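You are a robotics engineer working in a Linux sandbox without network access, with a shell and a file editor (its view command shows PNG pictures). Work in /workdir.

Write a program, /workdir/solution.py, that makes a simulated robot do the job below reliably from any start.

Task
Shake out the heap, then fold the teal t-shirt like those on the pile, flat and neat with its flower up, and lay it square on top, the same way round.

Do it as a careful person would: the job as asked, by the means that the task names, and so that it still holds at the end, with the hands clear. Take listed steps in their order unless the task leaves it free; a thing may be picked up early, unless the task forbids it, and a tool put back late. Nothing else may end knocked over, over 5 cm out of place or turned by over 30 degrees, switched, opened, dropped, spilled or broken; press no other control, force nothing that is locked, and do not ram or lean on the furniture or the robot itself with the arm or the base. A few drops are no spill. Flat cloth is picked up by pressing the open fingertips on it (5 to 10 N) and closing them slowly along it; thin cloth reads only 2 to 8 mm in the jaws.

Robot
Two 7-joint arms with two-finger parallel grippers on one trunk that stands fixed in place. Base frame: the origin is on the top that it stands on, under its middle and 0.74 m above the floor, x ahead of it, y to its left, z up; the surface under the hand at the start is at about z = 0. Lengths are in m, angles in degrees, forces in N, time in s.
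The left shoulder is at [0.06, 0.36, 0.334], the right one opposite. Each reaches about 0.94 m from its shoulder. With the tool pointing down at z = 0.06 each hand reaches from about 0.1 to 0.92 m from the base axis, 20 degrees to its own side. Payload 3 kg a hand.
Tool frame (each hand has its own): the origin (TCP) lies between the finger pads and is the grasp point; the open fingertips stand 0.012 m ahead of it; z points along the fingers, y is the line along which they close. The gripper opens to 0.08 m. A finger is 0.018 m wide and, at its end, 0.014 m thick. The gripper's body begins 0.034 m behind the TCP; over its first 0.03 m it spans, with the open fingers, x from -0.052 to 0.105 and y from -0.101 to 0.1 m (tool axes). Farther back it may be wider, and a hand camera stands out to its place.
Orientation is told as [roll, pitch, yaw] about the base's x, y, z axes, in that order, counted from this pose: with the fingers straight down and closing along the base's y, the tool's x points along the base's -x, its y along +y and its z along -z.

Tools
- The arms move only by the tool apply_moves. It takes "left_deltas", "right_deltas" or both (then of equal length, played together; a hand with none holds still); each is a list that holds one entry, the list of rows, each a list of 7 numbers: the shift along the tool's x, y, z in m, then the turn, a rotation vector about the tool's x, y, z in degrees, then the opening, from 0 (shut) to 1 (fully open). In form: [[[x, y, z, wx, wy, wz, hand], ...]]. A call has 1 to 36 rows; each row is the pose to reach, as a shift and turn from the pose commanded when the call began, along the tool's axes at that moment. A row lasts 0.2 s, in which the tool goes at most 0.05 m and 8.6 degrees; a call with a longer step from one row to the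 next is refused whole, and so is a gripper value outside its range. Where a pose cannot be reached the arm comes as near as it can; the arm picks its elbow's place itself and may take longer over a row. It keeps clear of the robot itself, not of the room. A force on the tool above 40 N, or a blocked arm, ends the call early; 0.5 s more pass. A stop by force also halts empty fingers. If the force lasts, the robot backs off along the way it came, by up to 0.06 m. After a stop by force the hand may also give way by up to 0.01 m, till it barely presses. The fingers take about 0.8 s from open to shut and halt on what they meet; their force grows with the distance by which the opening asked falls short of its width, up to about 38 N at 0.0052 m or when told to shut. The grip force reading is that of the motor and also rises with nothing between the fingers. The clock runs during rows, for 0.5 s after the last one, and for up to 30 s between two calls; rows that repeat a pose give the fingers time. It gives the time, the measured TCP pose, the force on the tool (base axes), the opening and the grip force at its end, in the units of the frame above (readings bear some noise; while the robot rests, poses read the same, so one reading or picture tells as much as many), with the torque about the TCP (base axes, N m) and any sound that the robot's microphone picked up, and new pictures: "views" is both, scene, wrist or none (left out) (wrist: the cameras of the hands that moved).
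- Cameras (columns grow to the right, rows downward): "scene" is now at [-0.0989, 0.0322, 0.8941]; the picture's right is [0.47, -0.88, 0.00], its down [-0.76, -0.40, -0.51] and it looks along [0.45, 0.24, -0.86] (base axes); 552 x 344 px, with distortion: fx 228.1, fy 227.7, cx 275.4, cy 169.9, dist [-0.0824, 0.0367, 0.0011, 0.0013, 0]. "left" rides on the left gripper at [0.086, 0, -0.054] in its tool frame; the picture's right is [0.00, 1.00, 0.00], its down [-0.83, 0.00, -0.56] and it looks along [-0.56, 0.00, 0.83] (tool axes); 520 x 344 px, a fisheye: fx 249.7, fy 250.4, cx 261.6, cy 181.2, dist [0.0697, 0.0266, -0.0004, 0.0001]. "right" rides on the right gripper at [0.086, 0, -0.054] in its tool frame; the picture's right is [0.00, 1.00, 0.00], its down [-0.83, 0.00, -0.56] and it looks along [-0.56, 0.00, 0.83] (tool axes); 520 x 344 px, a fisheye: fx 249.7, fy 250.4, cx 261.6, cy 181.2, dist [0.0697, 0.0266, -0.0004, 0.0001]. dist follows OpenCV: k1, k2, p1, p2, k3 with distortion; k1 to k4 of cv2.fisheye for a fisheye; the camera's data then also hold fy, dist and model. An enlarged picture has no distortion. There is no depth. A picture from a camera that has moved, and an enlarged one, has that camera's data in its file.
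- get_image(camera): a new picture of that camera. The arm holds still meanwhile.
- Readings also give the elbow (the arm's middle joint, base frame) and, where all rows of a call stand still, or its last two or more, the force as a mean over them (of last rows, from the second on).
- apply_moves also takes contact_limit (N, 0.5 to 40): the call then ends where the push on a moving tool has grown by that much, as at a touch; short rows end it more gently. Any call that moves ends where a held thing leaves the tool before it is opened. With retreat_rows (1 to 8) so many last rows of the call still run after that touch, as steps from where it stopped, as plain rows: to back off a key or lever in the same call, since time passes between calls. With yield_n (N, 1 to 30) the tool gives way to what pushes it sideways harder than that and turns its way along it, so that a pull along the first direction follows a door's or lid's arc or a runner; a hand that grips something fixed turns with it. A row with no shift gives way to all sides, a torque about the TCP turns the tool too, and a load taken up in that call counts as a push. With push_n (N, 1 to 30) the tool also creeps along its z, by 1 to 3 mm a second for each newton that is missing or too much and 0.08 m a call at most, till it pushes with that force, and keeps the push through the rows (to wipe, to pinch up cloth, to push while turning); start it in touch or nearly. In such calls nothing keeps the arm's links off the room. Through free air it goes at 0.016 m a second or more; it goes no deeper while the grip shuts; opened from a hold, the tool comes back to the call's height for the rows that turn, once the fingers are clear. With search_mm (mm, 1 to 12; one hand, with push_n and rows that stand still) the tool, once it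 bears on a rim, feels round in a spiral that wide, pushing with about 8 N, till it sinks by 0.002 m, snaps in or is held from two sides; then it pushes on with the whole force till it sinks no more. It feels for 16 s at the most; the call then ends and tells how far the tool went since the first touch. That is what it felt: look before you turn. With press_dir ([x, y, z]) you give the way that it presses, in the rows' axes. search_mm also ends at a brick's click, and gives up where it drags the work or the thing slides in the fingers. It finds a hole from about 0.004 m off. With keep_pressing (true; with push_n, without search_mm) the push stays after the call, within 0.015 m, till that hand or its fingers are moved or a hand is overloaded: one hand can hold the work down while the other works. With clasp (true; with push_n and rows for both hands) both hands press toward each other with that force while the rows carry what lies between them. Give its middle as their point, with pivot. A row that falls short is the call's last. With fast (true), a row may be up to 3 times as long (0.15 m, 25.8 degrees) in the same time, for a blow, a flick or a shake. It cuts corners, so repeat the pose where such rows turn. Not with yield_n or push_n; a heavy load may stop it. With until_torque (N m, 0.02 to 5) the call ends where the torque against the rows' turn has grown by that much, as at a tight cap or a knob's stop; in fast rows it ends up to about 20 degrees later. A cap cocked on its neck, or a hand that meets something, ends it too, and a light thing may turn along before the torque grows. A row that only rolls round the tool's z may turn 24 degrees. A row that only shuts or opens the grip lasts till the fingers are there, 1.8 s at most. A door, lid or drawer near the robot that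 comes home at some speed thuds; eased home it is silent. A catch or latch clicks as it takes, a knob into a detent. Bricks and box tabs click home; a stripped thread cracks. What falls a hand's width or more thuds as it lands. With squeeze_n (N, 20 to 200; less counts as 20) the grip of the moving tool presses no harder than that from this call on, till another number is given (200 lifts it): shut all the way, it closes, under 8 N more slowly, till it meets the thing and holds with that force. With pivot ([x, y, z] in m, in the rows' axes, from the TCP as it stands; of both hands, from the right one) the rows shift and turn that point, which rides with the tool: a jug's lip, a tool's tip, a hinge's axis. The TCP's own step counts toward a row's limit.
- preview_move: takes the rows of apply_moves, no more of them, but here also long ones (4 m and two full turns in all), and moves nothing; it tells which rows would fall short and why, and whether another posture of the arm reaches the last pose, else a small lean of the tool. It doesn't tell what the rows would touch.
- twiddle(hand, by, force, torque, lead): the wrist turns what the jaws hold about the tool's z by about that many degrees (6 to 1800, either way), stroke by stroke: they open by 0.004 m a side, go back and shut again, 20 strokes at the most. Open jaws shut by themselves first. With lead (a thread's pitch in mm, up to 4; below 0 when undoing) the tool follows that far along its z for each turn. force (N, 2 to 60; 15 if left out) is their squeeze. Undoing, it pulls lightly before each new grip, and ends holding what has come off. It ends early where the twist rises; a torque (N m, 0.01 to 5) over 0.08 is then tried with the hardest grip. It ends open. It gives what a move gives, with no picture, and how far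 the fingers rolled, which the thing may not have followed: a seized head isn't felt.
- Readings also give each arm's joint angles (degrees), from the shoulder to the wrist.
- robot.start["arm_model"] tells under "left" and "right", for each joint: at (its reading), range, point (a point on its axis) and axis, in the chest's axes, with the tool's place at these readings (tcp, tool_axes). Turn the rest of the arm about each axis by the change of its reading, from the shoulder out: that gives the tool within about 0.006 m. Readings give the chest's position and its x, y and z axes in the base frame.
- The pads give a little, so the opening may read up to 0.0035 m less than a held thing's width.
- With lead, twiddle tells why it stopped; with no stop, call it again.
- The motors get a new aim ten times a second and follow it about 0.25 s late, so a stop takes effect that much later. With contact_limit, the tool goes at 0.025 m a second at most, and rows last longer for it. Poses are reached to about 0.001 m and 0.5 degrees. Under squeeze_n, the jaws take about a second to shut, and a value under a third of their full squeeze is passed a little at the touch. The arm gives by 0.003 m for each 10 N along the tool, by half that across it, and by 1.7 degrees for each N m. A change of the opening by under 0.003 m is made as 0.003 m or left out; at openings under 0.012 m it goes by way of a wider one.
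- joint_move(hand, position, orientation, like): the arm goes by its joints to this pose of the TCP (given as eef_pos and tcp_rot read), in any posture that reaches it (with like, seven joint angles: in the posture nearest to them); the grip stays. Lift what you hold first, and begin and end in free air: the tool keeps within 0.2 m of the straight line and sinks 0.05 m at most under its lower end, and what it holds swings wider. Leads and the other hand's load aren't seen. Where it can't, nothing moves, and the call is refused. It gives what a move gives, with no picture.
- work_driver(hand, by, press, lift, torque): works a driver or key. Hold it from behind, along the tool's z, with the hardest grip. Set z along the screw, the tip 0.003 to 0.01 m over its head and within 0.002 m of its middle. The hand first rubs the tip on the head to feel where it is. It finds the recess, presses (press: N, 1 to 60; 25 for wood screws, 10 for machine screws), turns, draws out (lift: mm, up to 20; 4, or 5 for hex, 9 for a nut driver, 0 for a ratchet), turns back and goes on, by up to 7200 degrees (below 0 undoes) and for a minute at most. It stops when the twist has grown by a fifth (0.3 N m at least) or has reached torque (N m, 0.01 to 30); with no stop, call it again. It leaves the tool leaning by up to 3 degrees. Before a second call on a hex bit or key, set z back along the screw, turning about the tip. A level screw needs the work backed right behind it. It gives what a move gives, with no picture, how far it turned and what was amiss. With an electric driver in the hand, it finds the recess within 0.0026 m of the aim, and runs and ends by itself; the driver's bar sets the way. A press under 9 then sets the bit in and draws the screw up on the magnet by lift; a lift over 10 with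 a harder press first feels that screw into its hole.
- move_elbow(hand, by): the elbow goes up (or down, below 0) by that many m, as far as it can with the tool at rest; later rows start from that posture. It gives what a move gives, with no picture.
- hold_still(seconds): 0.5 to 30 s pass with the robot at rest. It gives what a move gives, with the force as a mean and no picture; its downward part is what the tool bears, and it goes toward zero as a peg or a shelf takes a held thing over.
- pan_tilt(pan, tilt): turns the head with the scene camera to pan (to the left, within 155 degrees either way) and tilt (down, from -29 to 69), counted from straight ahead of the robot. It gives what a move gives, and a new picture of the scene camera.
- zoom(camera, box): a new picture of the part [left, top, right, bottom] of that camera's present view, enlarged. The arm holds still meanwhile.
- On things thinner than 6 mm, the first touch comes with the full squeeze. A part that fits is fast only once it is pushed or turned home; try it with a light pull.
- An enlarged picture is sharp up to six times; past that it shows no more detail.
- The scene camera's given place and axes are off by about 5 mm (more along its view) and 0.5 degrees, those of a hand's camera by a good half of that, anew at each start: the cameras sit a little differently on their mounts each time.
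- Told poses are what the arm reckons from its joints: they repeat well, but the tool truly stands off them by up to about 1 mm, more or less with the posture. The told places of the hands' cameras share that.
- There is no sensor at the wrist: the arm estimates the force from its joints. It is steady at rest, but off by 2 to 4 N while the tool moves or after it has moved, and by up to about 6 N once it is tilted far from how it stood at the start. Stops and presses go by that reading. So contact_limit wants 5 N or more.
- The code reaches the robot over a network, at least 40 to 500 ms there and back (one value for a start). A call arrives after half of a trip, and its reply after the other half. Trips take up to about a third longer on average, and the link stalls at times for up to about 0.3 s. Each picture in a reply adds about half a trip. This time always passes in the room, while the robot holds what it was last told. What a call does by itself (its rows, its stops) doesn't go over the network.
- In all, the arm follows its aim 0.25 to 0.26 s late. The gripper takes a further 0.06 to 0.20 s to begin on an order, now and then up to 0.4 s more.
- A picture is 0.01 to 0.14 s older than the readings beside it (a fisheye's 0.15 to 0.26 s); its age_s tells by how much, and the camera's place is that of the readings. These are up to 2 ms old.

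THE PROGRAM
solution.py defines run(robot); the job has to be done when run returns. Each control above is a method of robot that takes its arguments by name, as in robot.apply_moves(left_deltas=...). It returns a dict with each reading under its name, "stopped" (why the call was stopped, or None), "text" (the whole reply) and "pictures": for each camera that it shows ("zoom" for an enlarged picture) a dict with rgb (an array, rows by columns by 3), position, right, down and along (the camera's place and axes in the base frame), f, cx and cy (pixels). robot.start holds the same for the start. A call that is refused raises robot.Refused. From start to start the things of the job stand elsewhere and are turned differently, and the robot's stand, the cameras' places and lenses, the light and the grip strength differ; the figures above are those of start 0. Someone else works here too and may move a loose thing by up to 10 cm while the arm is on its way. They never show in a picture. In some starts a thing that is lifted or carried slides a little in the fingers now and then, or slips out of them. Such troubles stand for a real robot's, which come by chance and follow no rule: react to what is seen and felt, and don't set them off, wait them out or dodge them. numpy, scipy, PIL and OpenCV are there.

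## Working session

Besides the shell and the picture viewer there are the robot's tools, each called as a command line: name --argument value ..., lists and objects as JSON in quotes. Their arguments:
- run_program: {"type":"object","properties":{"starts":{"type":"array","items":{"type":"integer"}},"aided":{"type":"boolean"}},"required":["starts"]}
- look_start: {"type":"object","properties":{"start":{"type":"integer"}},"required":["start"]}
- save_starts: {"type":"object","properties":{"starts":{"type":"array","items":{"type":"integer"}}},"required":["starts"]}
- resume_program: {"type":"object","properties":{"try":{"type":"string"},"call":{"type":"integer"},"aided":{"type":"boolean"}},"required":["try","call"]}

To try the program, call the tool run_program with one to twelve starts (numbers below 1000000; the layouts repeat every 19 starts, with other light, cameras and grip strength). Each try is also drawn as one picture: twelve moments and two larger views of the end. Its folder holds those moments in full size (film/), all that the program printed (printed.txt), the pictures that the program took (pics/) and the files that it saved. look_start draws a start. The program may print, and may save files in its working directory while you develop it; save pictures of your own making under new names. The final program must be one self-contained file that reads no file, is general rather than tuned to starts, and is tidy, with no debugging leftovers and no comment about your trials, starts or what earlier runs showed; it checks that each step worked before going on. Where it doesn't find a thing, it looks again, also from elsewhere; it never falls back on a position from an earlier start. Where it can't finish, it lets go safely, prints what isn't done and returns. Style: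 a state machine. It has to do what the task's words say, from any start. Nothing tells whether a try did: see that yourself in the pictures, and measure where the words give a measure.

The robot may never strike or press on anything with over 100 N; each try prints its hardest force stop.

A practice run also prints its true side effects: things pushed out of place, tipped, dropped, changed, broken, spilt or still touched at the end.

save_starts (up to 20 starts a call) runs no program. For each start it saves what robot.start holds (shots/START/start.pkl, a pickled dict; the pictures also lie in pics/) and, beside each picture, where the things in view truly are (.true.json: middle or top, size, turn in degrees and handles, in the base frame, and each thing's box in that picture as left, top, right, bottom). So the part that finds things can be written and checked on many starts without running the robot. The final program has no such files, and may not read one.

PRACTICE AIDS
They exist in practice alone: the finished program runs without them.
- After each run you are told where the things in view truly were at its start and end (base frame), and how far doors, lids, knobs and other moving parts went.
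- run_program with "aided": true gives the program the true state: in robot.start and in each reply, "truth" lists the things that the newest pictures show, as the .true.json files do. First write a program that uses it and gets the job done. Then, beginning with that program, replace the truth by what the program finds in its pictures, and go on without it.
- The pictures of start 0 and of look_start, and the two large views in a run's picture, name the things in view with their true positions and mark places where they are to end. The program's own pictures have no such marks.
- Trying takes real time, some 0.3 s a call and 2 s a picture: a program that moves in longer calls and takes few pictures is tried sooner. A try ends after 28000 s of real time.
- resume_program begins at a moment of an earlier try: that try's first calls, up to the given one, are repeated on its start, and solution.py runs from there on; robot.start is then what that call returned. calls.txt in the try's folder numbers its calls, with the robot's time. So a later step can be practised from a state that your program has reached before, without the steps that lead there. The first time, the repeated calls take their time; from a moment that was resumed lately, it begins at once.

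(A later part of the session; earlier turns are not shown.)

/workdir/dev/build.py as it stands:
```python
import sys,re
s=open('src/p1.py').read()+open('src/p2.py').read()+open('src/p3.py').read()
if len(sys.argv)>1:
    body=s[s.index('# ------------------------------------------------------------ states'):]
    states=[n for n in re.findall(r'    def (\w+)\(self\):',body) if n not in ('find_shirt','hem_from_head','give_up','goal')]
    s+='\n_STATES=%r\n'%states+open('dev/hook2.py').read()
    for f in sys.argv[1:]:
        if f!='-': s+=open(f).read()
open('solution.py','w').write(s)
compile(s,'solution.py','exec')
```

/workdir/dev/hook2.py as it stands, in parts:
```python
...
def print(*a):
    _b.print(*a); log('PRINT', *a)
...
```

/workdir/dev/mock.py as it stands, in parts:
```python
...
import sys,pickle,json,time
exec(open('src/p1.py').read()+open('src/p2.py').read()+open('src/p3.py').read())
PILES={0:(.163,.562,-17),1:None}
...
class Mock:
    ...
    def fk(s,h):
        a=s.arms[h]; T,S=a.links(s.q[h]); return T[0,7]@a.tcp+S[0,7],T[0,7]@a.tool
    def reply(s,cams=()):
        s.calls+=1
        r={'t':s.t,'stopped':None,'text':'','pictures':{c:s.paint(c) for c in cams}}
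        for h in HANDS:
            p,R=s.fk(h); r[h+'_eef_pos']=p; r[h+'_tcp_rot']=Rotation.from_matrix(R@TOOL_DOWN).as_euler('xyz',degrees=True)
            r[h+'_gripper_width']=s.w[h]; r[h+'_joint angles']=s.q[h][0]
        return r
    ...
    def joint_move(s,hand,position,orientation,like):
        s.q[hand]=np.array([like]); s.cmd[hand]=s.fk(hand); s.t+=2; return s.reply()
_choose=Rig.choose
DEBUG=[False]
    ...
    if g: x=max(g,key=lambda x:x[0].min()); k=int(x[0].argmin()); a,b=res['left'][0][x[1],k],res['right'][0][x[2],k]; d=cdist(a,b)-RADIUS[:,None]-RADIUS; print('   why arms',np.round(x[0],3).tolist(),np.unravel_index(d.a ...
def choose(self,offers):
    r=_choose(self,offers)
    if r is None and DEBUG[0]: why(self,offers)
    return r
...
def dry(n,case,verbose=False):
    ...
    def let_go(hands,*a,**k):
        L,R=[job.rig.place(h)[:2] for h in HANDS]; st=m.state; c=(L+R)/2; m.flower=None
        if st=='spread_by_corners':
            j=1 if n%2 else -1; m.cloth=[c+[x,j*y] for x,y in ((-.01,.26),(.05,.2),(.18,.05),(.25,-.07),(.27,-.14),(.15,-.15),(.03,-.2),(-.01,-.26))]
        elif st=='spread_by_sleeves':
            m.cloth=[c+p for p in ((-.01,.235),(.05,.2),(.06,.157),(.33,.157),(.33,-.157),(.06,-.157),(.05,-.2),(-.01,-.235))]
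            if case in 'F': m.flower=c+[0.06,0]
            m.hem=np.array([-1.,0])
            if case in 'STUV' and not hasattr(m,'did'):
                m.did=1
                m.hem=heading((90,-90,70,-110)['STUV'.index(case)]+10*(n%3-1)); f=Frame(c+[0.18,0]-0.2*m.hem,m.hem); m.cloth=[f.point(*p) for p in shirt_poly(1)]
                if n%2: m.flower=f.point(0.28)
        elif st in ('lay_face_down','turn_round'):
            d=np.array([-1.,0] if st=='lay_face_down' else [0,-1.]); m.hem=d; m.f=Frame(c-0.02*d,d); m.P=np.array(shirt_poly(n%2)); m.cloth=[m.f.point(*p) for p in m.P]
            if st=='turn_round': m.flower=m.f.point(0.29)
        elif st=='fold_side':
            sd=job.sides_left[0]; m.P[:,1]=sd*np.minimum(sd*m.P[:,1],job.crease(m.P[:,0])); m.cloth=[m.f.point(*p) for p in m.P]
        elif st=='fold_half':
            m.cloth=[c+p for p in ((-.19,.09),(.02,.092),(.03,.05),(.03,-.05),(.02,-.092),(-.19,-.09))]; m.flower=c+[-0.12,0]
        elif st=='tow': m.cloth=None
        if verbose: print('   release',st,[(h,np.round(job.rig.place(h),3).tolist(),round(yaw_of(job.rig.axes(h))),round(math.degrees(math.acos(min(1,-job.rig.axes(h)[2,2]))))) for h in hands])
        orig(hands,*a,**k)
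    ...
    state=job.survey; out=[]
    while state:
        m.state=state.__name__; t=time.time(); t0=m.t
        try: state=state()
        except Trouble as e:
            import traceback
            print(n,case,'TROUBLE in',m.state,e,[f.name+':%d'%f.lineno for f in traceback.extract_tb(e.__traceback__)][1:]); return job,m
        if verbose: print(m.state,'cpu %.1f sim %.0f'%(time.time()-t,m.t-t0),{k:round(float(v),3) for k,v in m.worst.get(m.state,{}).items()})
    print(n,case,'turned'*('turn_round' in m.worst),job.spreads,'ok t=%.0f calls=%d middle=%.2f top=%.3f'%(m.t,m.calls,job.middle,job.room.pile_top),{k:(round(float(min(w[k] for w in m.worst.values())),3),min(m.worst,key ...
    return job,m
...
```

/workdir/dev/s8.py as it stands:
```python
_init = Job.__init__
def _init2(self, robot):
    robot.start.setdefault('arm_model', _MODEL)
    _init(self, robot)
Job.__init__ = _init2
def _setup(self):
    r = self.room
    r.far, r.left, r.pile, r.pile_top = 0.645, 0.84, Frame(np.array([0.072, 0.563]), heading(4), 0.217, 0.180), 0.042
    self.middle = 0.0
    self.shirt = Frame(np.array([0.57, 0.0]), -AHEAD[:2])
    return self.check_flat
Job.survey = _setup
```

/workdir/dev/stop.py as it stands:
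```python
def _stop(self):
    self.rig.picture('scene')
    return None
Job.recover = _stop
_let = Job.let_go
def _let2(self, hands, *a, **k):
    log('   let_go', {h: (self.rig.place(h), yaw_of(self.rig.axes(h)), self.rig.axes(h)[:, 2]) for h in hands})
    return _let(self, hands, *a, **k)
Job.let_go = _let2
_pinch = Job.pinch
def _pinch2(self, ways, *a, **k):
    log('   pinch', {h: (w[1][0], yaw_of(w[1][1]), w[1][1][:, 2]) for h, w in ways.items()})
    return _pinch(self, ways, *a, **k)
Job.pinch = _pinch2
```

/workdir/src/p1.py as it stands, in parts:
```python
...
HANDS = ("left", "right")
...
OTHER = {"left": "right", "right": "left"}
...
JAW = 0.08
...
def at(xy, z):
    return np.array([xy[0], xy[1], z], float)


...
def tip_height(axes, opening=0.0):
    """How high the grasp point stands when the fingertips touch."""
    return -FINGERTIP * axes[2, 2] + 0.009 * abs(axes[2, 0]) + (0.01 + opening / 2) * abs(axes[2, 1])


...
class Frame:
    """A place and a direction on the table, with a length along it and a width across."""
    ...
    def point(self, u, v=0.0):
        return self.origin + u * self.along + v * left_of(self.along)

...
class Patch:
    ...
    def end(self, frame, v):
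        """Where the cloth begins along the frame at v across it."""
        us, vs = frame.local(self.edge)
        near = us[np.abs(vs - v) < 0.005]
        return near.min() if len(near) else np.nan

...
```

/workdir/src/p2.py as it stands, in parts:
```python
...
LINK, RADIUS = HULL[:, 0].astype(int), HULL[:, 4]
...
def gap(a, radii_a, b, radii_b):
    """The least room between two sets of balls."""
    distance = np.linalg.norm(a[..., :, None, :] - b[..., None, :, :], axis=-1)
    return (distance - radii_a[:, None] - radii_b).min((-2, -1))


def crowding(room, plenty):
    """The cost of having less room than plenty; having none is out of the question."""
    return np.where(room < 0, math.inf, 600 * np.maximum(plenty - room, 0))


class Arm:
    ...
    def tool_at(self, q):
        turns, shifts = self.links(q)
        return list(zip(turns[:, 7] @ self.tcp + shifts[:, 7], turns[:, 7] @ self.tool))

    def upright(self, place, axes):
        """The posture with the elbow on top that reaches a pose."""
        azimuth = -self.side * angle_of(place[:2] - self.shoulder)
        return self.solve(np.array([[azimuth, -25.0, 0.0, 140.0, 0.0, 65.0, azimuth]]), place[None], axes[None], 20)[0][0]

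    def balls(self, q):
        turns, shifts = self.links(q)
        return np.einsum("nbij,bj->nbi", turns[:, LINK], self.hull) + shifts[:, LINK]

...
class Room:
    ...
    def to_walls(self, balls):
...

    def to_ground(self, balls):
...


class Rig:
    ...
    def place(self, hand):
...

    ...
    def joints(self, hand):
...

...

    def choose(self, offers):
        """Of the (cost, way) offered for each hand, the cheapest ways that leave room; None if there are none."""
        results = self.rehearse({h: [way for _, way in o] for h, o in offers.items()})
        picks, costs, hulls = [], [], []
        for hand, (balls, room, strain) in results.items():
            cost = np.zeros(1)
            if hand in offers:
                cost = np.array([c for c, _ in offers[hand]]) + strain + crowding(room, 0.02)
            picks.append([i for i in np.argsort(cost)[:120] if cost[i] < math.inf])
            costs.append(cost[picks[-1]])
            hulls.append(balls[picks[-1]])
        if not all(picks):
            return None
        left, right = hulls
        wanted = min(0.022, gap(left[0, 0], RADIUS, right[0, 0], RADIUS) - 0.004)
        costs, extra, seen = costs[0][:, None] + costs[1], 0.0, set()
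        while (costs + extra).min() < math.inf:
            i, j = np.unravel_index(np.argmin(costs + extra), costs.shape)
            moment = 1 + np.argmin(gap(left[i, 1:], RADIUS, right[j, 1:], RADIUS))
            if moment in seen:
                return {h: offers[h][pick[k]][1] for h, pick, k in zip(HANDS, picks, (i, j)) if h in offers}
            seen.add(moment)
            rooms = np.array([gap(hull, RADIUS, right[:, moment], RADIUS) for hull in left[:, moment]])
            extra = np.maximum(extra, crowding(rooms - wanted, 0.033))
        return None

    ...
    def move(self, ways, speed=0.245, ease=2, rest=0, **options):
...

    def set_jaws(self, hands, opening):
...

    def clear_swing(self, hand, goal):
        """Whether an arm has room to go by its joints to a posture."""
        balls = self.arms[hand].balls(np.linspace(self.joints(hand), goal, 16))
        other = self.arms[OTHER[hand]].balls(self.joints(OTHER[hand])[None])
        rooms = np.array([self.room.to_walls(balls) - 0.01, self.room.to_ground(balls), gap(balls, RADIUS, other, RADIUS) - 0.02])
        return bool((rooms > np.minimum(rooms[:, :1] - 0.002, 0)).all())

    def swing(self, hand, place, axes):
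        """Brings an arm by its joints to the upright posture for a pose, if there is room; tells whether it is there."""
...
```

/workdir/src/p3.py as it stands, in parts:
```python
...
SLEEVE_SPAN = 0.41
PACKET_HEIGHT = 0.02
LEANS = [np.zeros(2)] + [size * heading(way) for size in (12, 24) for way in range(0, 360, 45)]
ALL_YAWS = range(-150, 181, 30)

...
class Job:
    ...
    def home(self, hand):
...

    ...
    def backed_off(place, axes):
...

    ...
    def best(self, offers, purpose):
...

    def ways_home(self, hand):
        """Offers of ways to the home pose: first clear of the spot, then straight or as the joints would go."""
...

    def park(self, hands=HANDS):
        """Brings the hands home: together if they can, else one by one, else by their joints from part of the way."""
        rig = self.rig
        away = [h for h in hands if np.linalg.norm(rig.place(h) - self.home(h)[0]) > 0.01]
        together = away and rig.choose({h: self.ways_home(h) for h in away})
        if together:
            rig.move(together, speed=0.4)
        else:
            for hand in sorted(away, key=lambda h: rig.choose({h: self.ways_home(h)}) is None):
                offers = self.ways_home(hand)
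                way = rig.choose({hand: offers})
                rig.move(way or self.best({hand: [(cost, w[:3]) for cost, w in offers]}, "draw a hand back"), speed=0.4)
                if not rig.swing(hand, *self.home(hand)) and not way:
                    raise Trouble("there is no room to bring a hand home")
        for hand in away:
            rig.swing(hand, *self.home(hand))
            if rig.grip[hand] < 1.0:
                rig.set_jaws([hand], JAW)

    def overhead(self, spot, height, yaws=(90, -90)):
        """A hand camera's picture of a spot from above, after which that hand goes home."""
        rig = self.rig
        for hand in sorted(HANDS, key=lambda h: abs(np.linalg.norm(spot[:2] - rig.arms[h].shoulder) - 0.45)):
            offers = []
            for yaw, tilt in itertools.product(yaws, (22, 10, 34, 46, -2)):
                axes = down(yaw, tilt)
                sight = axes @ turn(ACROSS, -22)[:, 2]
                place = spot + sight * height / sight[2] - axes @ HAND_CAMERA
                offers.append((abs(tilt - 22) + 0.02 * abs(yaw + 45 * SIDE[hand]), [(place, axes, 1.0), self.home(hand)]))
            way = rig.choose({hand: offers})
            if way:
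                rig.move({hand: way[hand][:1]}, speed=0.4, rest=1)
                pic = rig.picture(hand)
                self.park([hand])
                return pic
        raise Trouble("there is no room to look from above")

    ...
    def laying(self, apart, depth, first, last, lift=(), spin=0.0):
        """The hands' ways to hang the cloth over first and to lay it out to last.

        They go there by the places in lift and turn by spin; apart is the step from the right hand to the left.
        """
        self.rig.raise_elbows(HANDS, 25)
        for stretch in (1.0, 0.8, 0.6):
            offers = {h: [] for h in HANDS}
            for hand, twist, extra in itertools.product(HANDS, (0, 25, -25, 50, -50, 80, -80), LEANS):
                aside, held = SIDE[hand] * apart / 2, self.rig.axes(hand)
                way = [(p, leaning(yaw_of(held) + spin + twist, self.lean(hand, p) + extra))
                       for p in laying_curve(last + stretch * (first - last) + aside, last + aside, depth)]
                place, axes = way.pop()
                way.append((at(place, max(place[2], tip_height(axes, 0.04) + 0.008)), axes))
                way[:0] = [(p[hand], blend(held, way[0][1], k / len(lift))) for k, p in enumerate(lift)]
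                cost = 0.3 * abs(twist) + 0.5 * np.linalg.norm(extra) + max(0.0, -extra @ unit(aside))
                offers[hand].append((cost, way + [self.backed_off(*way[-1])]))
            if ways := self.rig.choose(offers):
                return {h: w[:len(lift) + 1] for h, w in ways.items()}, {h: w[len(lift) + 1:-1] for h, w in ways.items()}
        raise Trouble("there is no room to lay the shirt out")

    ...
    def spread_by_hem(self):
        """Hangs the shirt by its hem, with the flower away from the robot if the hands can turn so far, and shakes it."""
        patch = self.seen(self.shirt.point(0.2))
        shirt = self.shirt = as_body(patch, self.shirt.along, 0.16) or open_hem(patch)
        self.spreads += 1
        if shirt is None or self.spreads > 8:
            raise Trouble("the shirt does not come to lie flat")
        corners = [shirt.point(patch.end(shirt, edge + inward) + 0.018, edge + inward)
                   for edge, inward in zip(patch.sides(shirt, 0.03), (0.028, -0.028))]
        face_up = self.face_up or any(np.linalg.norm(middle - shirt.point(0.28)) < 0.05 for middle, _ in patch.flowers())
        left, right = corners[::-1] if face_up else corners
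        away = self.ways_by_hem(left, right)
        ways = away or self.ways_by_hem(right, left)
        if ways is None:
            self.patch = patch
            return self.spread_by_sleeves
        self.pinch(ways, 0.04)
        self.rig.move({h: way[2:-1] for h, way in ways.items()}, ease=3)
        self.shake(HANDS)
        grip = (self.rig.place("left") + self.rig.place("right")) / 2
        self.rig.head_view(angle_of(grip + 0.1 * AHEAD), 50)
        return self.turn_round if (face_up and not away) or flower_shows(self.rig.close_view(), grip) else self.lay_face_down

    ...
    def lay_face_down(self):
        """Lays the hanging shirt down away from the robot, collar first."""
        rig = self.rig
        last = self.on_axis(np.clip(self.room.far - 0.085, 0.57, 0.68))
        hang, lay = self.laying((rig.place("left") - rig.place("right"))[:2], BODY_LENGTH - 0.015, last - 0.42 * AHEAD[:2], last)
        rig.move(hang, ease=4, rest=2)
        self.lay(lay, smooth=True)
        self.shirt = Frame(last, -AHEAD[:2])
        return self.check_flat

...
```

```bash
cd /workdir; cat > /tmp/d.py <<'E'
import sys; N,ST=int(sys.argv[1]),sys.argv[2]; sys.argv=['x','F']
src=open('dev/mock.py').read().split("if __name__")[0]; exec(src)
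_n=Mock.note
def note(s):
    _n(s)
    if s.state==ST: print(s.calls,*[(s.q[h][0].round().astype(int).tolist(),s.fk(h)[0].round(2).tolist(),round(float(s.room.to_walls(s.arms[h].balls(s.q[h])[0])),3)) for h in HANDS])
Mock.note=note
dry(N,'F',True)
E
OMP_NUM_THREADS=1 python3 /tmp/d.py 10 spread_by_corners | grep -B60 "^spread_by_corners" | cut -c1-170 | tail -50;  OMP_NUM_THREADS=1 python3 /tmp/d.py 12 lay_face_down | tail -22 | cut -c1-250
```

```text
survey cpu 1.7 sim 24 {'miss': -0.001, 'arms': 0.081, 'wall': 0.011, 'gnd': 0.286, 'q6': 9.0, 'own': 0.163}
grab cpu 0.9 sim 13 {'miss': -0.002, 'arms': 0.046, 'wall': 0.053, 'gnd': 0.089, 'q6': 9.0, 'own': 0.183}
hang cpu 0.1 sim 6 {'miss': -0.001, 'arms': 0.053, 'wall': 0.053, 'gnd': 0.106, 'q6': 9.0, 'own': 0.259}
take_lowest cpu 0.2 sim 7 {'miss': -0.001, 'arms': 0.125, 'wall': 0.056, 'gnd': 0.283, 'q6': 9.0, 'own': 0.202}
pass_over cpu 0.1 sim 7 {'miss': -0.001, 'arms': 0.127, 'wall': 0.053, 'gnd': 0.313, 'q6': 9.0, 'own': 0.203}
take_lowest cpu 0.2 sim 5 {'miss': -0.001, 'arms': 0.125, 'wall': 0.053, 'gnd': 0.215, 'q6': 9.0, 'own': 0.202}
41 ([-6, 20, 49, 123, 107, 70, 34], [0.43, -0.16, 0.36], 0.053) ([-24, -17, 10, 93, 75, 116, 94], [0.45, -0.21, 0.76], 0.176)
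41 ([-7, 13, 48, 124, 103, 65, 43], [0.44, -0.15, 0.37], 0.054) ([-26, -16, 8, 96, 67, 119, 87], [0.46, -0.25, 0.71], 0.169)
41 ([-8, 8, 47, 123, 96, 61, 52], [0.45, -0.13, 0.39], 0.054) ([-27, -15, 7, 99, 60, 119, 79], [0.47, -0.29, 0.66], 0.162)
41 ([-8, 3, 46, 121, 86, 58, 62], [0.46, -0.12, 0.4], 0.054) ([-29, -14, 7, 102, 53, 118, 72], [0.47, -0.33, 0.62], 0.156)
41 ([-8, 1, 46, 119, 75, 56, 72], [0.47, -0.1, 0.41], 0.054) ([-30, -12, 6, 104, 46, 115, 65], [0.48, -0.37, 0.57], 0.149)
41 ([-9, -1, 45, 116, 63, 56, 82], [0.48, -0.09, 0.43], 0.054) ([-32, -10, 5, 107, 39, 110, 58], [0.49, -0.41, 0.52], 0.142)
41 ([-9, -1, 45, 112, 50, 58, 92], [0.49, -0.08, 0.44], 0.054) ([-33, -8, 5, 109, 34, 105, 53], [0.5, -0.45, 0.47], 0.136)
41 ([-9, -1, 45, 110, 43, 59, 97], [0.5, -0.07, 0.45], 0.054) ([-33, -6, 4, 110, 31, 102, 50], [0.5, -0.47, 0.45], 0.133)
   elbow left spread_by_corners
43 ([41, 1, -5, 110, 41, 59, 97], [0.51, -0.07, 0.44], 0.07) ([-33, -6, 5, 111, 30, 99, 50], [0.51, -0.47, 0.44], 0.127)
43 ([41, 3, -6, 109, 38, 59, 97], [0.52, -0.06, 0.41], 0.07) ([-32, -5, 6, 113, 26, 92, 50], [0.52, -0.48, 0.41], 0.115)
43 ([40, 8, -6, 107, 33, 59, 98], [0.54, -0.05, 0.38], 0.069) ([-31, -4, 8, 116, 22, 81, 51], [0.54, -0.49, 0.38], 0.097)
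43 ([40, 13, -7, 104, 28, 60, 99], [0.56, -0.04, 0.34], 0.069) ([-30, -2, 10, 119, 16, 70, 53], [0.56, -0.5, 0.34], 0.079)
43 ([40, 16, -8, 102, 25, 60, 100], [0.57, -0.03, 0.31], 0.06) ([-30, 0, 11, 121, 12, 62, 55], [0.57, -0.51, 0.31], 0.068)
43 ([40, 18, -8, 101, 24, 60, 100], [0.58, -0.03, 0.3], 0.053) ([-29, 1, 11, 122, 10, 59, 56], [0.58, -0.51, 0.3], 0.062)
44 ([40, 18, -8, 102, 24, 59, 100], [0.58, -0.03, 0.29], 0.055) ([-29, 2, 11, 123, 9, 58, 56], [0.58, -0.51, 0.29], 0.064)
44 ([40, 19, -8, 104, 26, 59, 99], [0.56, -0.03, 0.27], 0.065) ([-29, 3, 11, 124, 8, 57, 57], [0.56, -0.51, 0.27], 0.074)
44 ([40, 20, -7, 107, 28, 60, 98], [0.54, -0.03, 0.24], 0.069) ([-30, 4, 11, 127, 7, 58, 57], [0.54, -0.51, 0.24], 0.091)
44 ([40, 18, -6, 112, 30, 56, 97], [0.52, -0.03, 0.21], 0.07) ([-30, 2, 10, 133, 7, 54, 56], [0.51, -0.51, 0.21], 0.092)
44 ([41, 18, -5, 118, 32, 52, 96], [0.49, -0.03, 0.19], 0.07) ([-31, 1, 10, 138, 7, 51, 55], [0.49, -0.51, 0.19], 0.102)
44 ([42, 17, -3, 122, 34, 48, 94], [0.46, -0.03, 0.17], 0.071) ([-31, 1, 9, 143, 6, 47, 53], [0.46, -0.51, 0.17], 0.12)
44 ([43, 17, -2, 127, 37, 44, 93], [0.43, -0.03, 0.14], 0.072) ([-32, 1, 9, 148, 6, 43, 52], [0.43, -0.51, 0.14], 0.143)
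44 ([44, 18, 0, 130, 40, 39, 91], [0.41, -0.03, 0.12], 0.073) ([-32, 2, 8, 152, 6, 39, 50], [0.41, -0.51, 0.12], 0.169)
44 ([45, 19, 2, 134, 44, 35, 89], [0.38, -0.03, 0.09], 0.074) ([-33, 3, 7, 156, 6, 34, 48], [0.38, -0.51, 0.09], 0.196)
44 ([46, 20, 4, 137, 49, 30, 86], [0.35, -0.03, 0.07], 0.074) ([-34, 6, 6, 159, 6, 31, 47], [0.35, -0.51, 0.07], 0.225)
44 ([46, 22, 8, 139, 54, 26, 82], [0.32, -0.03, 0.05], 0.075) ([-36, 9, 4, 158, 4, 34, 45], [0.32, -0.51, 0.05], 0.255)
44 ([47, 23, 10, 140, 59, 23, 80], [0.3, -0.03, 0.04], 0.075) ([-36, 12, 3, 158, 3, 37, 44], [0.3, -0.51, 0.04], 0.262)
44 ([47, 24, 11, 140, 61, 22, 78], [0.29, -0.03, 0.03], 0.075) ([-37, 14, 3, 157, 2, 38, 44], [0.29, -0.51, 0.03], 0.262)
   release spread_by_corners [('left', [0.29, -0.029, 0.029], 78, 24), ('right', [0.29, -0.509, 0.031], -76, 29)]
45 ([47, 24, 11, 140, 61, 22, 78], [0.29, -0.03, 0.03], 0.075) ([-37, 14, 3, 157, 2, 38, 44], [0.29, -0.51, 0.03], 0.262)
46 ([47, 22, 10, 141, 60, 23, 80], [0.29, -0.03, 0.04], 0.075) ([-37, 12, 3, 157, 2, 40, 44], [0.29, -0.51, 0.04], 0.26)
46 ([47, 15, 8, 144, 54, 27, 84], [0.3, -0.01, 0.08], 0.075) ([-37, 7, 3, 154, 2, 47, 44], [0.31, -0.52, 0.08], 0.256)
46 ([47, 12, 6, 145, 51, 29, 86], [0.31, -0.01, 0.09], 0.075) ([-37, 5, 3, 153, 2, 51, 44], [0.32, -0.53, 0.09], 0.25)
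47 ([49, 6, 4, 147, 40, 31, 97], [0.31, -0.01, 0.13], 0.077) ([-37, 3, 3, 153, 2, 53, 44], [0.32, -0.53, 0.1], 0.249)
47 ([52, -6, 2, 147, 19, 38, 117], [0.31, -0.01, 0.2], 0.079) ([-37, -1, 3, 153, 2, 57, 44], [0.32, -0.53, 0.13], 0.249)
47 ([49, -13, 3, 146, 10, 47, 118], [0.32, 0.01, 0.25], 0.077) ([-37, -6, 3, 152, 1, 61, 40], [0.32, -0.53, 0.16], 0.243)
47 ([48, -18, -1, 148, 7, 51, 104], [0.33, 0.05, 0.27], 0.071) ([-35, -10, 4, 151, 0, 62, 31], [0.34, -0.54, 0.19], 0.238)
47 ([46, -23, -5, 150, 3, 55, 90], [0.35, 0.09, 0.28], 0.047) ([-34, -14, 4, 150, -2, 64, 22], [0.35, -0.54, 0.22], 0.241)
47 ([45, -27, -10, 150, -1, 58, 77], [0.36, 0.14, 0.3], 0.023) ([-32, -18, 3, 149, -2, 65, 11], [0.37, -0.54, 0.25], 0.25)
47 ([44, -31, -14, 150, -6, 62, 63], [0.38, 0.18, 0.32], 0.002) ([-31, -21, 2, 147, -3, 65, 1], [0.38, -0.55, 0.28], 0.266)
47 ([43, -34, -19, 149, -10, 65, 49], [0.4, 0.22, 0.33], -0.017) ([-29, -23, 0, 145, -3, 65, -10], [0.4, -0.55, 0.31], 0.269)
47 ([42, -36, -24, 147, -15, 68, 34], [0.41, 0.26, 0.35], -0.032) ([-26, -25, -2, 142, -2, 65, -21], [0.41, -0.55, 0.34], 0.273)
47 ([42, -37, -26, 146, -17, 69, 27], [0.42, 0.28, 0.36], -0.039) ([-25, -26, -3, 141, -1, 65, -27], [0.42, -0.55, 0.36], 0.275)
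spread_by_corners cpu 1.0 sim 16 {'miss': -0.002, 'arms': 0.206, 'wall': -0.039, 'gnd': 0.028, 'q6': 9.0, 'own': 0.143}
86 ([50, 32, -12, 114, 4, 29, 36], [0.57, -0.02, 0.1], 0.078) ([17, 18, -10, 135, 61, 30, -46], [0.57, -0.28, 0.1], 0.096)
86 ([51, 38, -15, 111, 2, 22, 38], [0.6, -0.02, 0.07], 0.078) ([15, 24, -6, 130, 73, 25, -58], [0.6, -0.28, 0.08], 0.076)
86 ([52, 44, -18, 107, 0, 15, 40], [0.63, -0.02, 0.05], 0.06) ([12, 30, -3, 124, 85, 21, -70], [0.63, -0.28, 0.05], 0.059)
86 ([53, 49, -20, 104, 0, 11, 42], [0.65, -0.02, 0.03], 0.049) ([10, 34, -1, 119, 94, 20, -79], [0.65, -0.28, 0.04], 0.048)
86 ([54, 51, -21, 102, -1, 9, 43], [0.65, -0.02, 0.03], 0.044) ([10, 36, -1, 117, 98, 19, -84], [0.65, -0.28, 0.03], 0.043)
87 ([53, 52, -21, 102, -1, 9, 43], [0.65, -0.02, 0.02], 0.045) ([10, 38, 0, 116, 100, 19, -86], [0.65, -0.28, 0.02], 0.043)
87 ([53, 52, -21, 102, -1, 9, 43], [0.65, -0.02, 0.02], 0.045) ([10, 38, 0, 116, 100, 19, -86], [0.65, -0.28, 0.02], 0.043)
87 ([53, 52, -21, 102, -1, 9, 43], [0.65, -0.02, 0.02], 0.045) ([10, 38, 0, 116, 100, 19, -86], [0.65, -0.28, 0.02], 0.043)
87 ([53, 52, -21, 103, -1, 8, 43], [0.65, -0.01, 0.02], 0.045) ([9, 38, -1, 116, 99, 20, -86], [0.65, -0.29, 0.02], 0.045)
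87 ([52, 51, -21, 104, -1, 8, 42], [0.65, -0.0, 0.02], 0.045) ([9, 37, -1, 116, 99, 20, -86], [0.65, -0.29, 0.02], 0.045)
87 ([52, 51, -21, 104, -1, 7, 42], [0.65, 0.0, 0.02], 0.045) ([9, 37, -1, 117, 98, 21, -86], [0.65, -0.3, 0.03], 0.044)
87 ([52, 51, -21, 104, -1, 7, 42], [0.65, 0.0, 0.02], 0.045) ([9, 37, -1, 117, 98, 21, -86], [0.65, -0.3, 0.03], 0.044)
   release lay_face_down [('left', [0.655, 0.001, 0.018], 0, 25), ('right', [0.655, -0.295, 0.026], 6, 35)]
88 ([53, 49, -21, 106, -1, 7, 42], [0.65, 0.0, 0.03], 0.049) ([8, 35, -2, 118, 97, 21, -85], [0.65, -0.3, 0.04], 0.047)
88 ([56, 43, -24, 111, -2, 9, 43], [0.63, 0.0, 0.06], 0.057) ([8, 29, -2, 124, 94, 22, -83], [0.63, -0.32, 0.07], 0.055)
88 ([58, 40, -25, 114, -2, 9, 43], [0.63, 0.0, 0.08], 0.061) ([7, 26, -3, 127, 92, 22, -81], [0.63, -0.32, 0.08], 0.06)
   why unreachable 0
   why left ok 0 / 1 best -0.159 cost 0 {'wall': (-0.159, 11), 'own': (0.085, 6), 'mast': (0.27, 3), 'gnd': (0.225, 0)} of 12 [0.484 0.165 0.188]
   why unreachable 0
   why right ok 1 / 1 best 0.033 cost 0 {'wall': (0.033, 3), 'own': (0.198, 11), 'mast': (0.459, 11), 'gnd': (0.217, 0)} of 12 [ 0.575 -0.369  0.19 ]
{'left': array([ 58.,  40., -25., 114.,  -2.,   9.,  43.]), 'right': array([  7.,  26.,  -3., 127.,  92.,  22., -81.])} {'left': 8.117240213323385e-11, 'right': 5.53330994303667}
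12 F TROUBLE in lay_face_down there is no room for a move ['lay_face_down:1329', 'lay:1032', 'let_go:136', 'let_go:1000', 'park:895', 'move:729']
```

```bash
cd /workdir; python3 - <<'E'
def sub(f, a, b):
    s=open(f).read(); assert s.count(a)==1,(f,a,s.count(a)); open(f,'w').write(s.replace(a,b))
p1,p2,p3='src/p1.py','src/p2.py','src/p3.py'
s=open(p3).read()
a=s.index('    def park('); b=s.index('    def overhead(')
s=s[:a]+'''    def park(self, hands=HANDS):
        """Brings the hands home: together along easy ways if there are such, else one by one and by their joints."""
        rig = self.rig
        away = [h for h in hands if np.linalg.norm(rig.place(h) - self.home(h)[0]) > 0.01]
        together = away and rig.choose({h: self.ways_home(h) for h in away}, EASY)
        if together:
            rig.move(together, speed=0.4)
        for hand in sorted(away, key=lambda h: not rig.clear_swing(h, rig.arms[h].upright(*self.home(h)))):
            for points in (1, 2, 3, 5):
                if rig.swing(hand, *self.home(hand)):
                    break
                offers = [(cost, way[:points]) for cost, way in self.ways_home(hand)]
                rig.move(self.best({hand: offers}, "bring a hand home"), speed=0.4)
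        if shut := [h for h in away if rig.grip[h] < 1.0]:
            rig.set_jaws(shut, JAW)

'''+s[b:]
open(p3,'w').write(s)
sub(p3,"PACKET_HEIGHT = 0.02\n","PACKET_HEIGHT = 0.02\nEASY = 10.0\n")
sub(p2,'''    def choose(self, offers):
        """Of the (cost, way) offered for each hand, the cheapest ways that leave room; None if there are none."""''','''    def choose(self, offers, most_strain=math.inf):
        """Of the (cost, way) offered for each hand, the cheapest ways that leave room; None if there are none."""''')
sub(p2,"+ strain + crowding(room, 0.02)\n","+ strain + crowding(room, 0.02)\n                cost[strain > most_strain] = math.inf\n")
sub(p2,'''        balls = self.arms[hand].balls(np.linspace(self.joints(hand), goal, 16))
        other = self.arms[OTHER[hand]].balls(self.joints(OTHER[hand])[None])
        rooms = np.array([self.room.to_walls(balls) - 0.01, self.room.to_ground(balls), gap(balls, RADIUS, other, RADIUS) - 0.02])
''','''        postures = np.linspace(self.joints(hand), goal, 16)
        balls, other = self.arms[hand].balls(postures), self.arms[OTHER[hand]].balls(self.joints(OTHER[hand])[None])
        rooms = np.array([self.room.to_walls(balls) - 0.015, self.room.to_ground(balls) - 0.01,
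                          gap(balls, RADIUS, other, RADIUS) - 0.025, [p[2] - 0.12 for p, _ in self.arms[hand].tool_at(postures)]])
''')
m='dev/mock.py'
sub(m,"s.q[hand]=np.array([like]); s.cmd[hand]=s.fk(hand); s.t+=2; return s.reply()","""s.swings=getattr(s,'swings',0)+1
        for q in np.linspace(s.q[hand][0],like,20): s.q[hand]=q[None]; s.note()
        s.cmd[hand]=s.fk(hand); s.t+=2; return s.reply()""")
sub(m,"def choose(self,offers):\n    r=_choose(self,offers)\n    if r is None and DEBUG[0]","def choose(self,offers,*a):\n    r=_choose(self,offers,*a)\n    if r is None and DEBUG[0] and not a")
sub(m,"job.spreads,","job.spreads,getattr(m,'swings',0),")
E
sh dev/all.sh F | grep -v elbow | cut -c1-200
```

```text
0 F turned 4 8 ok t=258 calls=138 middle=0.00 top=0.041 {'arms': (0.026, 'fold_side'), 'wall': (0.022, 'turn_round'), 'q6': (6.534, 'spread_by_hem'), 'gnd': (0.009, 'lay_face_down'), 'own': (0.049, 't
1 F turned 4 8 ok t=252 calls=136 middle=0.00 top=0.040 {'arms': (0.044, 'fold_side'), 'wall': (0.021, 'turn_round'), 'q6': (8.106, 'spread_by_hem'), 'gnd': (0.009, 'lay_face_down'), 'own': (0.049, 't
2 F turned 4 7 ok t=248 calls=132 middle=0.00 top=0.040 {'arms': (0.028, 'fold_side'), 'wall': (0.022, 'turn_round'), 'q6': (9.0, 'survey'), 'gnd': (0.01, 'lay_face_down'), 'own': (0.047, 'fold_side')
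3 F turned 4 8 ok t=253 calls=136 middle=0.00 top=0.040 {'arms': (0.022, 'fold_side'), 'wall': (0.022, 'turn_round'), 'q6': (9.0, 'survey'), 'gnd': (0.009, 'lay_face_down'), 'own': (0.049, 'turn_round
4 F turned 4 8 ok t=270 calls=146 middle=0.00 top=0.041 {'arms': (0.027, 'fold_side'), 'wall': (0.014, 'fold_half'), 'q6': (6.446, 'spread_by_hem'), 'gnd': (0.005, 'lay_face_down'), 'own': (0.039, 'fo
5 F turned 4 7 ok t=247 calls=132 middle=0.00 top=0.040 {'arms': (0.044, 'fold_side'), 'wall': (0.021, 'turn_round'), 'q6': (8.141, 'spread_by_hem'), 'gnd': (0.009, 'lay_face_down'), 'own': (0.049, 't
6 F turned 4 7 ok t=261 calls=140 middle=-0.15 top=0.041 {'arms': (0.025, 'turn_round'), 'wall': (0.01, 'survey'), 'q6': (4.379, 'turn_round'), 'gnd': (0.003, 'lay_face_down'), 'own': (0.044, 'fold_si
7 F turned 4 8 ok t=260 calls=137 middle=-0.18 top=0.041 {'arms': (0.024, 'spread_by_hem'), 'wall': (0.016, 'survey'), 'q6': (9.0, 'survey'), 'gnd': (0.003, 'lay_face_down'), 'own': (0.033, 'fold_side
8 F turned 4 7 ok t=254 calls=135 middle=0.00 top=0.041 {'arms': (0.023, 'turn_round'), 'wall': (-0.006, 'survey'), 'q6': (7.566, 'spread_by_hem'), 'gnd': (-0.003, 'lay_face_down'), 'own': (0.04, 'fol
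9 F turned 4 8 ok t=263 calls=141 middle=-0.14 top=0.041 {'arms': (0.034, 'turn_round'), 'wall': (0.023, 'fold_side'), 'q6': (7.351, 'fold_side'), 'gnd': (0.006, 'spread_by_hem'), 'own': (0.041, 'tow'
10 F turned 4 12 ok t=277 calls=149 middle=-0.20 top=0.041 {'arms': (0.033, 'fold_side'), 'wall': (0.011, 'survey'), 'q6': (6.359, 'fold_side'), 'gnd': (0.003, 'lay_face_down'), 'own': (0.034, 'fold_s
11 F turned 4 8 ok t=250 calls=135 middle=0.00 top=0.041 {'arms': (0.023, 'fold_side'), 'wall': (0.022, 'turn_round'), 'q6': (9.0, 'survey'), 'gnd': (0.009, 'lay_face_down'), 'own': (0.049, 'turn_roun
12 F turned 4 9 ok t=262 calls=138 middle=-0.15 top=0.041 {'arms': (0.033, 'fold_side'), 'wall': (0.023, 'fold_side'), 'q6': (6.411, 'fold_side'), 'gnd': (0.005, 'fold_side'), 'own': (0.047, 'tow')}
13 F turned 4 8 ok t=253 calls=136 middle=0.00 top=0.040 {'arms': (0.044, 'fold_side'), 'wall': (0.021, 'turn_round'), 'q6': (8.13, 'spread_by_hem'), 'gnd': (0.01, 'lay_face_down'), 'own': (0.049, 'tu
14 F turned 4 6 ok t=261 calls=139 middle=-0.16 top=0.041 {'arms': (0.023, 'spread_by_hem'), 'wall': (0.015, 'survey'), 'q6': (4.992, 'turn_round'), 'gnd': (0.005, 'fold_side'), 'own': (0.051, 'tow')}
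15 F turned 4 8 ok t=274 calls=148 middle=0.00 top=0.040 {'arms': (0.032, 'spread_by_hem'), 'wall': (0.01, 'fold_half'), 'q6': (7.619, 'spread_by_hem'), 'gnd': (-0.003, 'lay_face_down'), 'own': (0.039
16 F turned 4 8 ok t=268 calls=145 middle=-0.19 top=0.040 {'arms': (0.022, 'turn_round'), 'wall': (0.019, 'survey'), 'q6': (6.609, 'fold_side'), 'gnd': (0.003, 'lay_face_down'), 'own': (0.027, 'fold_s
17 F turned 4 8 ok t=256 calls=136 middle=0.00 top=0.041 {'arms': (0.035, 'fold_side'), 'wall': (0.016, 'fold_half'), 'q6': (2.398, 'fold_side'), 'gnd': (0.005, 'lay_face_down'), 'own': (0.039, 'fold_
18 F turned 4 8 ok t=258 calls=139 middle=0.00 top=0.041 {'arms': (0.026, 'fold_side'), 'wall': (0.022, 'turn_round'), 'q6': (6.54, 'spread_by_hem'), 'gnd': (0.009, 'lay_face_down'), 'own': (0.049, 't
```

```bash
cd /workdir; python3 - <<'E'
def sub(f, a, b):
    s=open(f).read(); assert s.count(a)==1,(f,a,s.count(a)); open(f,'w').write(s.replace(a,b))
p3='src/p3.py'
sub(p3,"offers[hand].append((cost, way + [self.backed_off(*way[-1])]))\n            if ways","offers[hand].append((cost, way + [(at(place, tip_height(axes) + 0.003),), self.backed_off(*way[-1])]))\n            if ways")
sub(p3,"w[len(lift) + 1:-1] for","w[len(lift) + 1:-2] for")
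E
sed -i 's/return self.check_flat/return self.spread_by_hem/' dev/s8.py; OMP_NUM_THREADS=1 python3 dev/mock.py F 8 15 | cut -c1-200; python3 dev/build.py dev/stop.py dev/model.py dev/s8.py
```

```text
   elbow left spread_by_corners
   elbow right spread_by_sleeves
8 F turned 4 6 ok t=253 calls=134 middle=0.00 top=0.041 {'arms': (0.024, 'turn_round'), 'wall': (-0.006, 'survey'), 'q6': (4.306, 'spread_by_hem'), 'gnd': (0.005, 'lay_face_down'), 'own': (0.043, 'tur
   elbow left spread_by_corners
   elbow right spread_by_corners
   elbow right lay_face_down
15 F turned 4 8 ok t=276 calls=152 middle=0.00 top=0.040 {'arms': (0.023, 'turn_round'), 'wall': (0.009, 'fold_half'), 'q6': (5.225, 'spread_by_hem'), 'gnd': (0.005, 'lay_face_down'), 'own': (0.039, '
```

resume_program --try "019_start8" --call 64 --aided true

```text
start 8: the program crashed; ended at 136 s after 3 calls; force stops 0; side effects: none; picture: runs/021_start8/film.png
truly, at the start (base frame, m): teal t-shirt middle [0.106, 0.091, 0.032], its own corners (two of the hem, then the upper outer ends) [[0.185, 0.095, 0.001], [0.113, 0.086, 0.001], [0.057, 0.189, 0.001], [0.161, 0.014, 0.001]], the middle of its top edge [0.022, 0.113, 0.005], 21% lying open; purple cloth middle [0.417, 0.684, 0.016], its own corners [[0.383, 0.796, 0.001], [0.329, 0.661, 0.013], [0.391, 0.526, 0.022], [0.528, 0.707, 0.001]], 37% lying open; folded teal t-shirt middle [0.181, 0.567, 0.031], turned -86.0 degrees; folded teal t-shirt middle [0.193, 0.573, 0.01], turned -89.0 degrees
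truly, at the end (base frame, m): teal t-shirt middle [0.371, 0.009, 0.004], its own corners (two of the hem, then the upper outer ends) [[0.597, 0.162, 0.002], [0.595, -0.133, 0.002], [0.254, -0.165, 0.001], [0.272, 0.165, 0.001]], the middle of its top edge [0.174, 0.015, 0.002], 91% lying open; window handle middle [0.679, -0.093, 0.587], turned to 0.0 degrees (shut 0.0, open 90.0)
truly, parts that move: window handle turns from 0 (shut) to 90 (open) degrees: 0 at the start, 0 to 0 on the way, 0 at the end
Traceback (most recent call last):
  File "solution.py", line 1520, in run
    Job(robot).run()
    ~~~~~~~~~~~~~~^^
  File "solution.py", line 839, in run
    state, misses = state(), 0
                    ~~~~~^^
  File "solution.py", line 1559, in g
    return f(self)
  File "solution.py", line 1253, in spread_by_sleeves
    patch = self.seen(self.on_axis(self.grips["left"][0] + 0.14))
                                   ~~~~~~~~~~^^^^^^^^
TypeError: 'NoneType' object is not subscriptable
```

```bash
cd /workdir; python3 - <<'E'
def sub(f, a, b):
    s=open(f).read(); assert s.count(a)==1,(f,a,s.count(a)); open(f,'w').write(s.replace(a,b))
m='dev/mock.py'
sub(m,"            if st=='turn_round': m.flower","""            if case=='R' and not hasattr(m,'did'): m.did=1; m.f=Frame(c-0.025*d,d); m.cloth=[m.f.point(min(p[0],0.37),p[1]*0.94) for p in m.P]
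            if st=='turn_round': m.flower""")
E
for n in 8 1 6; do OMP_NUM_THREADS=1 python3 dev/mock.py Rv $n | grep -A14 "^check_flat" | head -14 | cut -c1-260; done
```

```text
check_flat cpu 0.2 sim 5 {'miss': -0.001, 'arms': 0.202, 'wall': 0.158, 'gnd': 0.379, 'q6': 9.0, 'own': 0.203}
   why unreachable 0
   why left ok 0 / 63 best -0.009 cost 10.0 {'wall': (-0.009, 10), 'own': (0.147, 14), 'mast': (0.197, 20), 'gnd': (0.051, 10)} of 25 [0.579 0.118 0.014]
   why unreachable 0
   why right ok 0 / 63 best -0.009 cost 10.0 {'wall': (-0.009, 10), 'own': (0.141, 14), 'mast': (0.195, 20), 'gnd': (0.051, 10)} of 25 [ 0.58  -0.123  0.014]
spread_by_hem cpu 0.4 sim 0 {'miss': -0.001, 'arms': 0.047, 'wall': 0.038, 'gnd': 0.033, 'q6': 4.306, 'own': 0.181}
   why unreachable 1
   why left ok 0 / 49 best -0.002 cost 10.0 {'wall': (-0.002, 12), 'own': (0.158, 6), 'mast': (0.188, 19), 'gnd': (0.051, 10)} of 20 [0.562 0.122 0.014]
   why unreachable 0
   why right ok 0 / 49 best -0.014 cost 10.0 {'wall': (-0.014, 12), 'own': (0.172, 5), 'mast': (0.186, 19), 'gnd': (0.051, 10)} of 20 [ 0.574 -0.062  0.014]
8 R TROUBLE in spread_by_sleeves there is no room to pinch the sleeves ['spread_by_sleeves:1262', 'best:870']
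check_flat cpu 0.3 sim 5 {'miss': -0.001, 'arms': 0.074, 'wall': 0.184, 'gnd': 0.359, 'q6': 9.0, 'own': 0.206}
spread_by_hem cpu 0.5 sim 12 {'miss': -0.001, 'arms': 0.028, 'wall': 0.032, 'gnd': 0.017, 'q6': 6.931, 'own': 0.206}
   release lay_face_down [('left', [0.655, 0.138, 0.021], -1, 19), ('right', [0.655, -0.138, 0.026], 20, 35)]
lay_face_down cpu 0.7 sim 12 {'miss': -0.001, 'arms': 0.025, 'wall': 0.026, 'gnd': 0.008, 'q6': 2.835, 'own': 0.158}
check_flat cpu 0.3 sim 5 {'miss': -0.001, 'arms': 0.074, 'wall': 0.184, 'gnd': 0.359, 'q6': 9.0, 'own': 0.201}
   release fold_side [('left', [0.339, -0.037, 0.025], -180, 20), ('right', [0.643, -0.049, 0.025], 0, 10)]
fold_side cpu 0.9 sim 21 {'miss': -0.002, 'arms': 0.051, 'wall': 0.023, 'gnd': 0.033, 'q6': 9.0, 'own': 0.135}
   release fold_side [('left', [0.643, 0.053, 0.025], 0, 10), ('right', [0.339, 0.039, 0.025], 0, 10)]
fold_side cpu 0.8 sim 19 {'miss': -0.002, 'arms': 0.046, 'wall': 0.023, 'gnd': 0.033, 'q6': 9.0, 'own': 0.135}
   release fold_half [('left', [0.573, 0.069, 0.04], 47, 39), ('right', [0.574, -0.071, 0.04], -47, 39)]
fold_half cpu 1.2 sim 16 {'miss': -0.002, 'arms': 0.06, 'wall': 0.024, 'gnd': 0.015, 'q6': 9.0, 'own': 0.139}
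check_packet cpu 0.5 sim 8 {'miss': -0.001, 'arms': 0.116, 'wall': 0.124, 'gnd': 0.286, 'q6': 9.0, 'own': 0.119}
   release tow [('left', [0.177, 0.603, 0.08], 34, 26)]
tow cpu 0.8 sim 17 {'miss': -0.001, 'arms': 0.273, 'wall': 0.07, 'gnd': 0.026, 'q6': 9.0, 'own': 0.098}
check_flat cpu 0.3 sim 7 {'miss': -0.0, 'arms': 0.152, 'wall': 0.043, 'gnd': 0.359, 'q6': 9.0, 'own': 0.216}
spread_by_hem cpu 0.4 sim 12 {'miss': -0.001, 'arms': 0.037, 'wall': 0.026, 'gnd': 0.017, 'q6': 5.126, 'own': 0.191}
   release lay_face_down [('left', [0.655, -0.013, 0.019], -16, 19), ('right', [0.655, -0.289, 0.019], -16, 19)]
lay_face_down cpu 0.7 sim 15 {'miss': -0.002, 'arms': 0.029, 'wall': 0.023, 'gnd': 0.024, 'q6': 9.0, 'own': 0.128}
check_flat cpu 0.2 sim 5 {'miss': -0.001, 'arms': 0.152, 'wall': 0.023, 'gnd': 0.359, 'q6': 9.0, 'own': 0.208}
   release fold_side [('left', [0.338, -0.13, 0.025], 0, 10), ('right', [0.643, -0.2, 0.025], 0, 10)]
fold_side cpu 0.8 sim 20 {'miss': -0.001, 'arms': 0.034, 'wall': 0.023, 'gnd': 0.033, 'q6': 9.0, 'own': 0.201}
   release fold_side [('left', [0.643, -0.105, 0.025], 0, 10), ('right', [0.338, -0.175, 0.025], 168, 20)]
fold_side cpu 0.9 sim 23 {'miss': -0.002, 'arms': 0.032, 'wall': 0.023, 'gnd': 0.009, 'q6': 9.0, 'own': 0.044}
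   release fold_half [('left', [0.568, -0.08, 0.04], -90, 23), ('right', [0.568, -0.22, 0.04], -32, 30)]
fold_half cpu 0.9 sim 16 {'miss': -0.002, 'arms': 0.048, 'wall': 0.029, 'gnd': 0.027, 'q6': 9.0, 'own': 0.078}
check_packet cpu 0.7 sim 10 {'miss': -0.001, 'arms': 0.094, 'wall': 0.054, 'gnd': 0.287, 'q6': 9.0, 'own': 0.125}
   release tow [('left', [0.111, 0.23, 0.081], -96, 53)]
tow cpu 0.8 sim 17 {'miss': -0.001, 'arms': 0.166, 'wall': 0.053, 'gnd': 0.024, 'q6': 9.0, 'own': 0.056}
```

```bash
cd /workdir; python3 - <<'E'
def sub(f, a, b):
    s=open(f).read(); assert s.count(a)==1,(f,a,s.count(a)); open(f,'w').write(s.replace(a,b))
p3='src/p3.py'
sub(p3,'''        corners = [shirt.point(patch.end(shirt, edge + inward) + 0.018, edge + inward)
''','''        corners = [np.minimum(shirt.point(patch.end(shirt, edge + inward) + 0.018, edge + inward), [self.room.far - 0.082, 1.0])
''')
E
for n in 8 15 4; do OMP_NUM_THREADS=1 python3 dev/mock.py Rv $n | grep -A14 "^check_flat" | head -4 | cut -c1-260; done;  python3 dev/build.py dev/stop.py dev/model.py dev/s8.py
```

```text
check_flat cpu 0.2 sim 5 {'miss': -0.001, 'arms': 0.202, 'wall': 0.158, 'gnd': 0.379, 'q6': 9.0, 'own': 0.203}
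spread_by_hem cpu 0.4 sim 12 {'miss': -0.001, 'arms': 0.022, 'wall': 0.028, 'gnd': 0.017, 'q6': 4.306, 'own': 0.159}
   release lay_face_down [('left', [0.57, 0.138, 0.02], -9, 28), ('right', [0.57, -0.138, 0.026], 6, 37)]
lay_face_down cpu 0.9 sim 19 {'miss': -0.002, 'arms': 0.023, 'wall': 0.027, 'gnd': 0.005, 'q6': -7.377, 'own': 0.123}
check_flat cpu 0.2 sim 5 {'miss': -0.001, 'arms': 0.064, 'wall': 0.158, 'gnd': 0.395, 'q6': 9.0, 'own': 0.193}
spread_by_hem cpu 0.3 sim 12 {'miss': -0.001, 'arms': 0.023, 'wall': 0.028, 'gnd': 0.017, 'q6': 4.476, 'own': 0.161}
   release lay_face_down [('left', [0.57, 0.139, 0.021], 13, 28), ('right', [0.57, -0.139, 0.026], 6, 37)]
lay_face_down cpu 0.8 sim 19 {'miss': -0.002, 'arms': 0.027, 'wall': 0.028, 'gnd': 0.005, 'q6': -17.86, 'own': 0.124}
check_flat cpu 0.2 sim 5 {'miss': -0.001, 'arms': 0.202, 'wall': 0.158, 'gnd': 0.392, 'q6': 9.0, 'own': 0.203}
spread_by_hem cpu 0.3 sim 12 {'miss': -0.001, 'arms': 0.022, 'wall': 0.028, 'gnd': 0.017, 'q6': 4.257, 'own': 0.159}
   release lay_face_down [('left', [0.57, 0.138, 0.02], -9, 28), ('right', [0.57, -0.138, 0.026], 6, 37)]
lay_face_down cpu 0.9 sim 19 {'miss': -0.002, 'arms': 0.022, 'wall': 0.027, 'gnd': 0.005, 'q6': -7.583, 'own': 0.123}
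```

resume_program --try "019_start8" --call 64 --aided true

```text
start 8: the program ran to its end; ended at 182 s after 19 calls; force stops 0; side effects: none; picture: runs/022_start8/film.png
truly, at the start (base frame, m): teal t-shirt middle [0.106, 0.091, 0.032], its own corners (two of the hem, then the upper outer ends) [[0.185, 0.095, 0.001], [0.113, 0.086, 0.001], [0.057, 0.189, 0.001], [0.161, 0.014, 0.001]], the middle of its top edge [0.022, 0.113, 0.005], 21% lying open; purple cloth middle [0.417, 0.684, 0.016], its own corners [[0.383, 0.796, 0.001], [0.329, 0.661, 0.013], [0.391, 0.526, 0.022], [0.528, 0.707, 0.001]], 37% lying open; folded teal t-shirt middle [0.181, 0.567, 0.031], turned -86.0 degrees; folded teal t-shirt middle [0.193, 0.573, 0.01], turned -89.0 degrees
truly, at the end (base frame, m): teal t-shirt middle [0.384, 0.006, 0.006], its own corners (two of the hem, then the upper outer ends) [[0.606, 0.131, 0.002], [0.608, -0.124, 0.002], [0.267, -0.131, 0.001], [0.288, 0.158, 0.001]], the middle of its top edge [0.186, 0.009, 0.003], 86% lying open; window handle middle [0.679, -0.093, 0.587], turned to 0.0 degrees (shut 0.0, open 90.0)
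truly, parts that move: window handle turns from 0 (shut) to 90 (open) degrees: 0 at the start, 0 to 0 on the way, 0 at the end
fold_side: there is no room to fold the side
The shirt lies folded on the pile.
```

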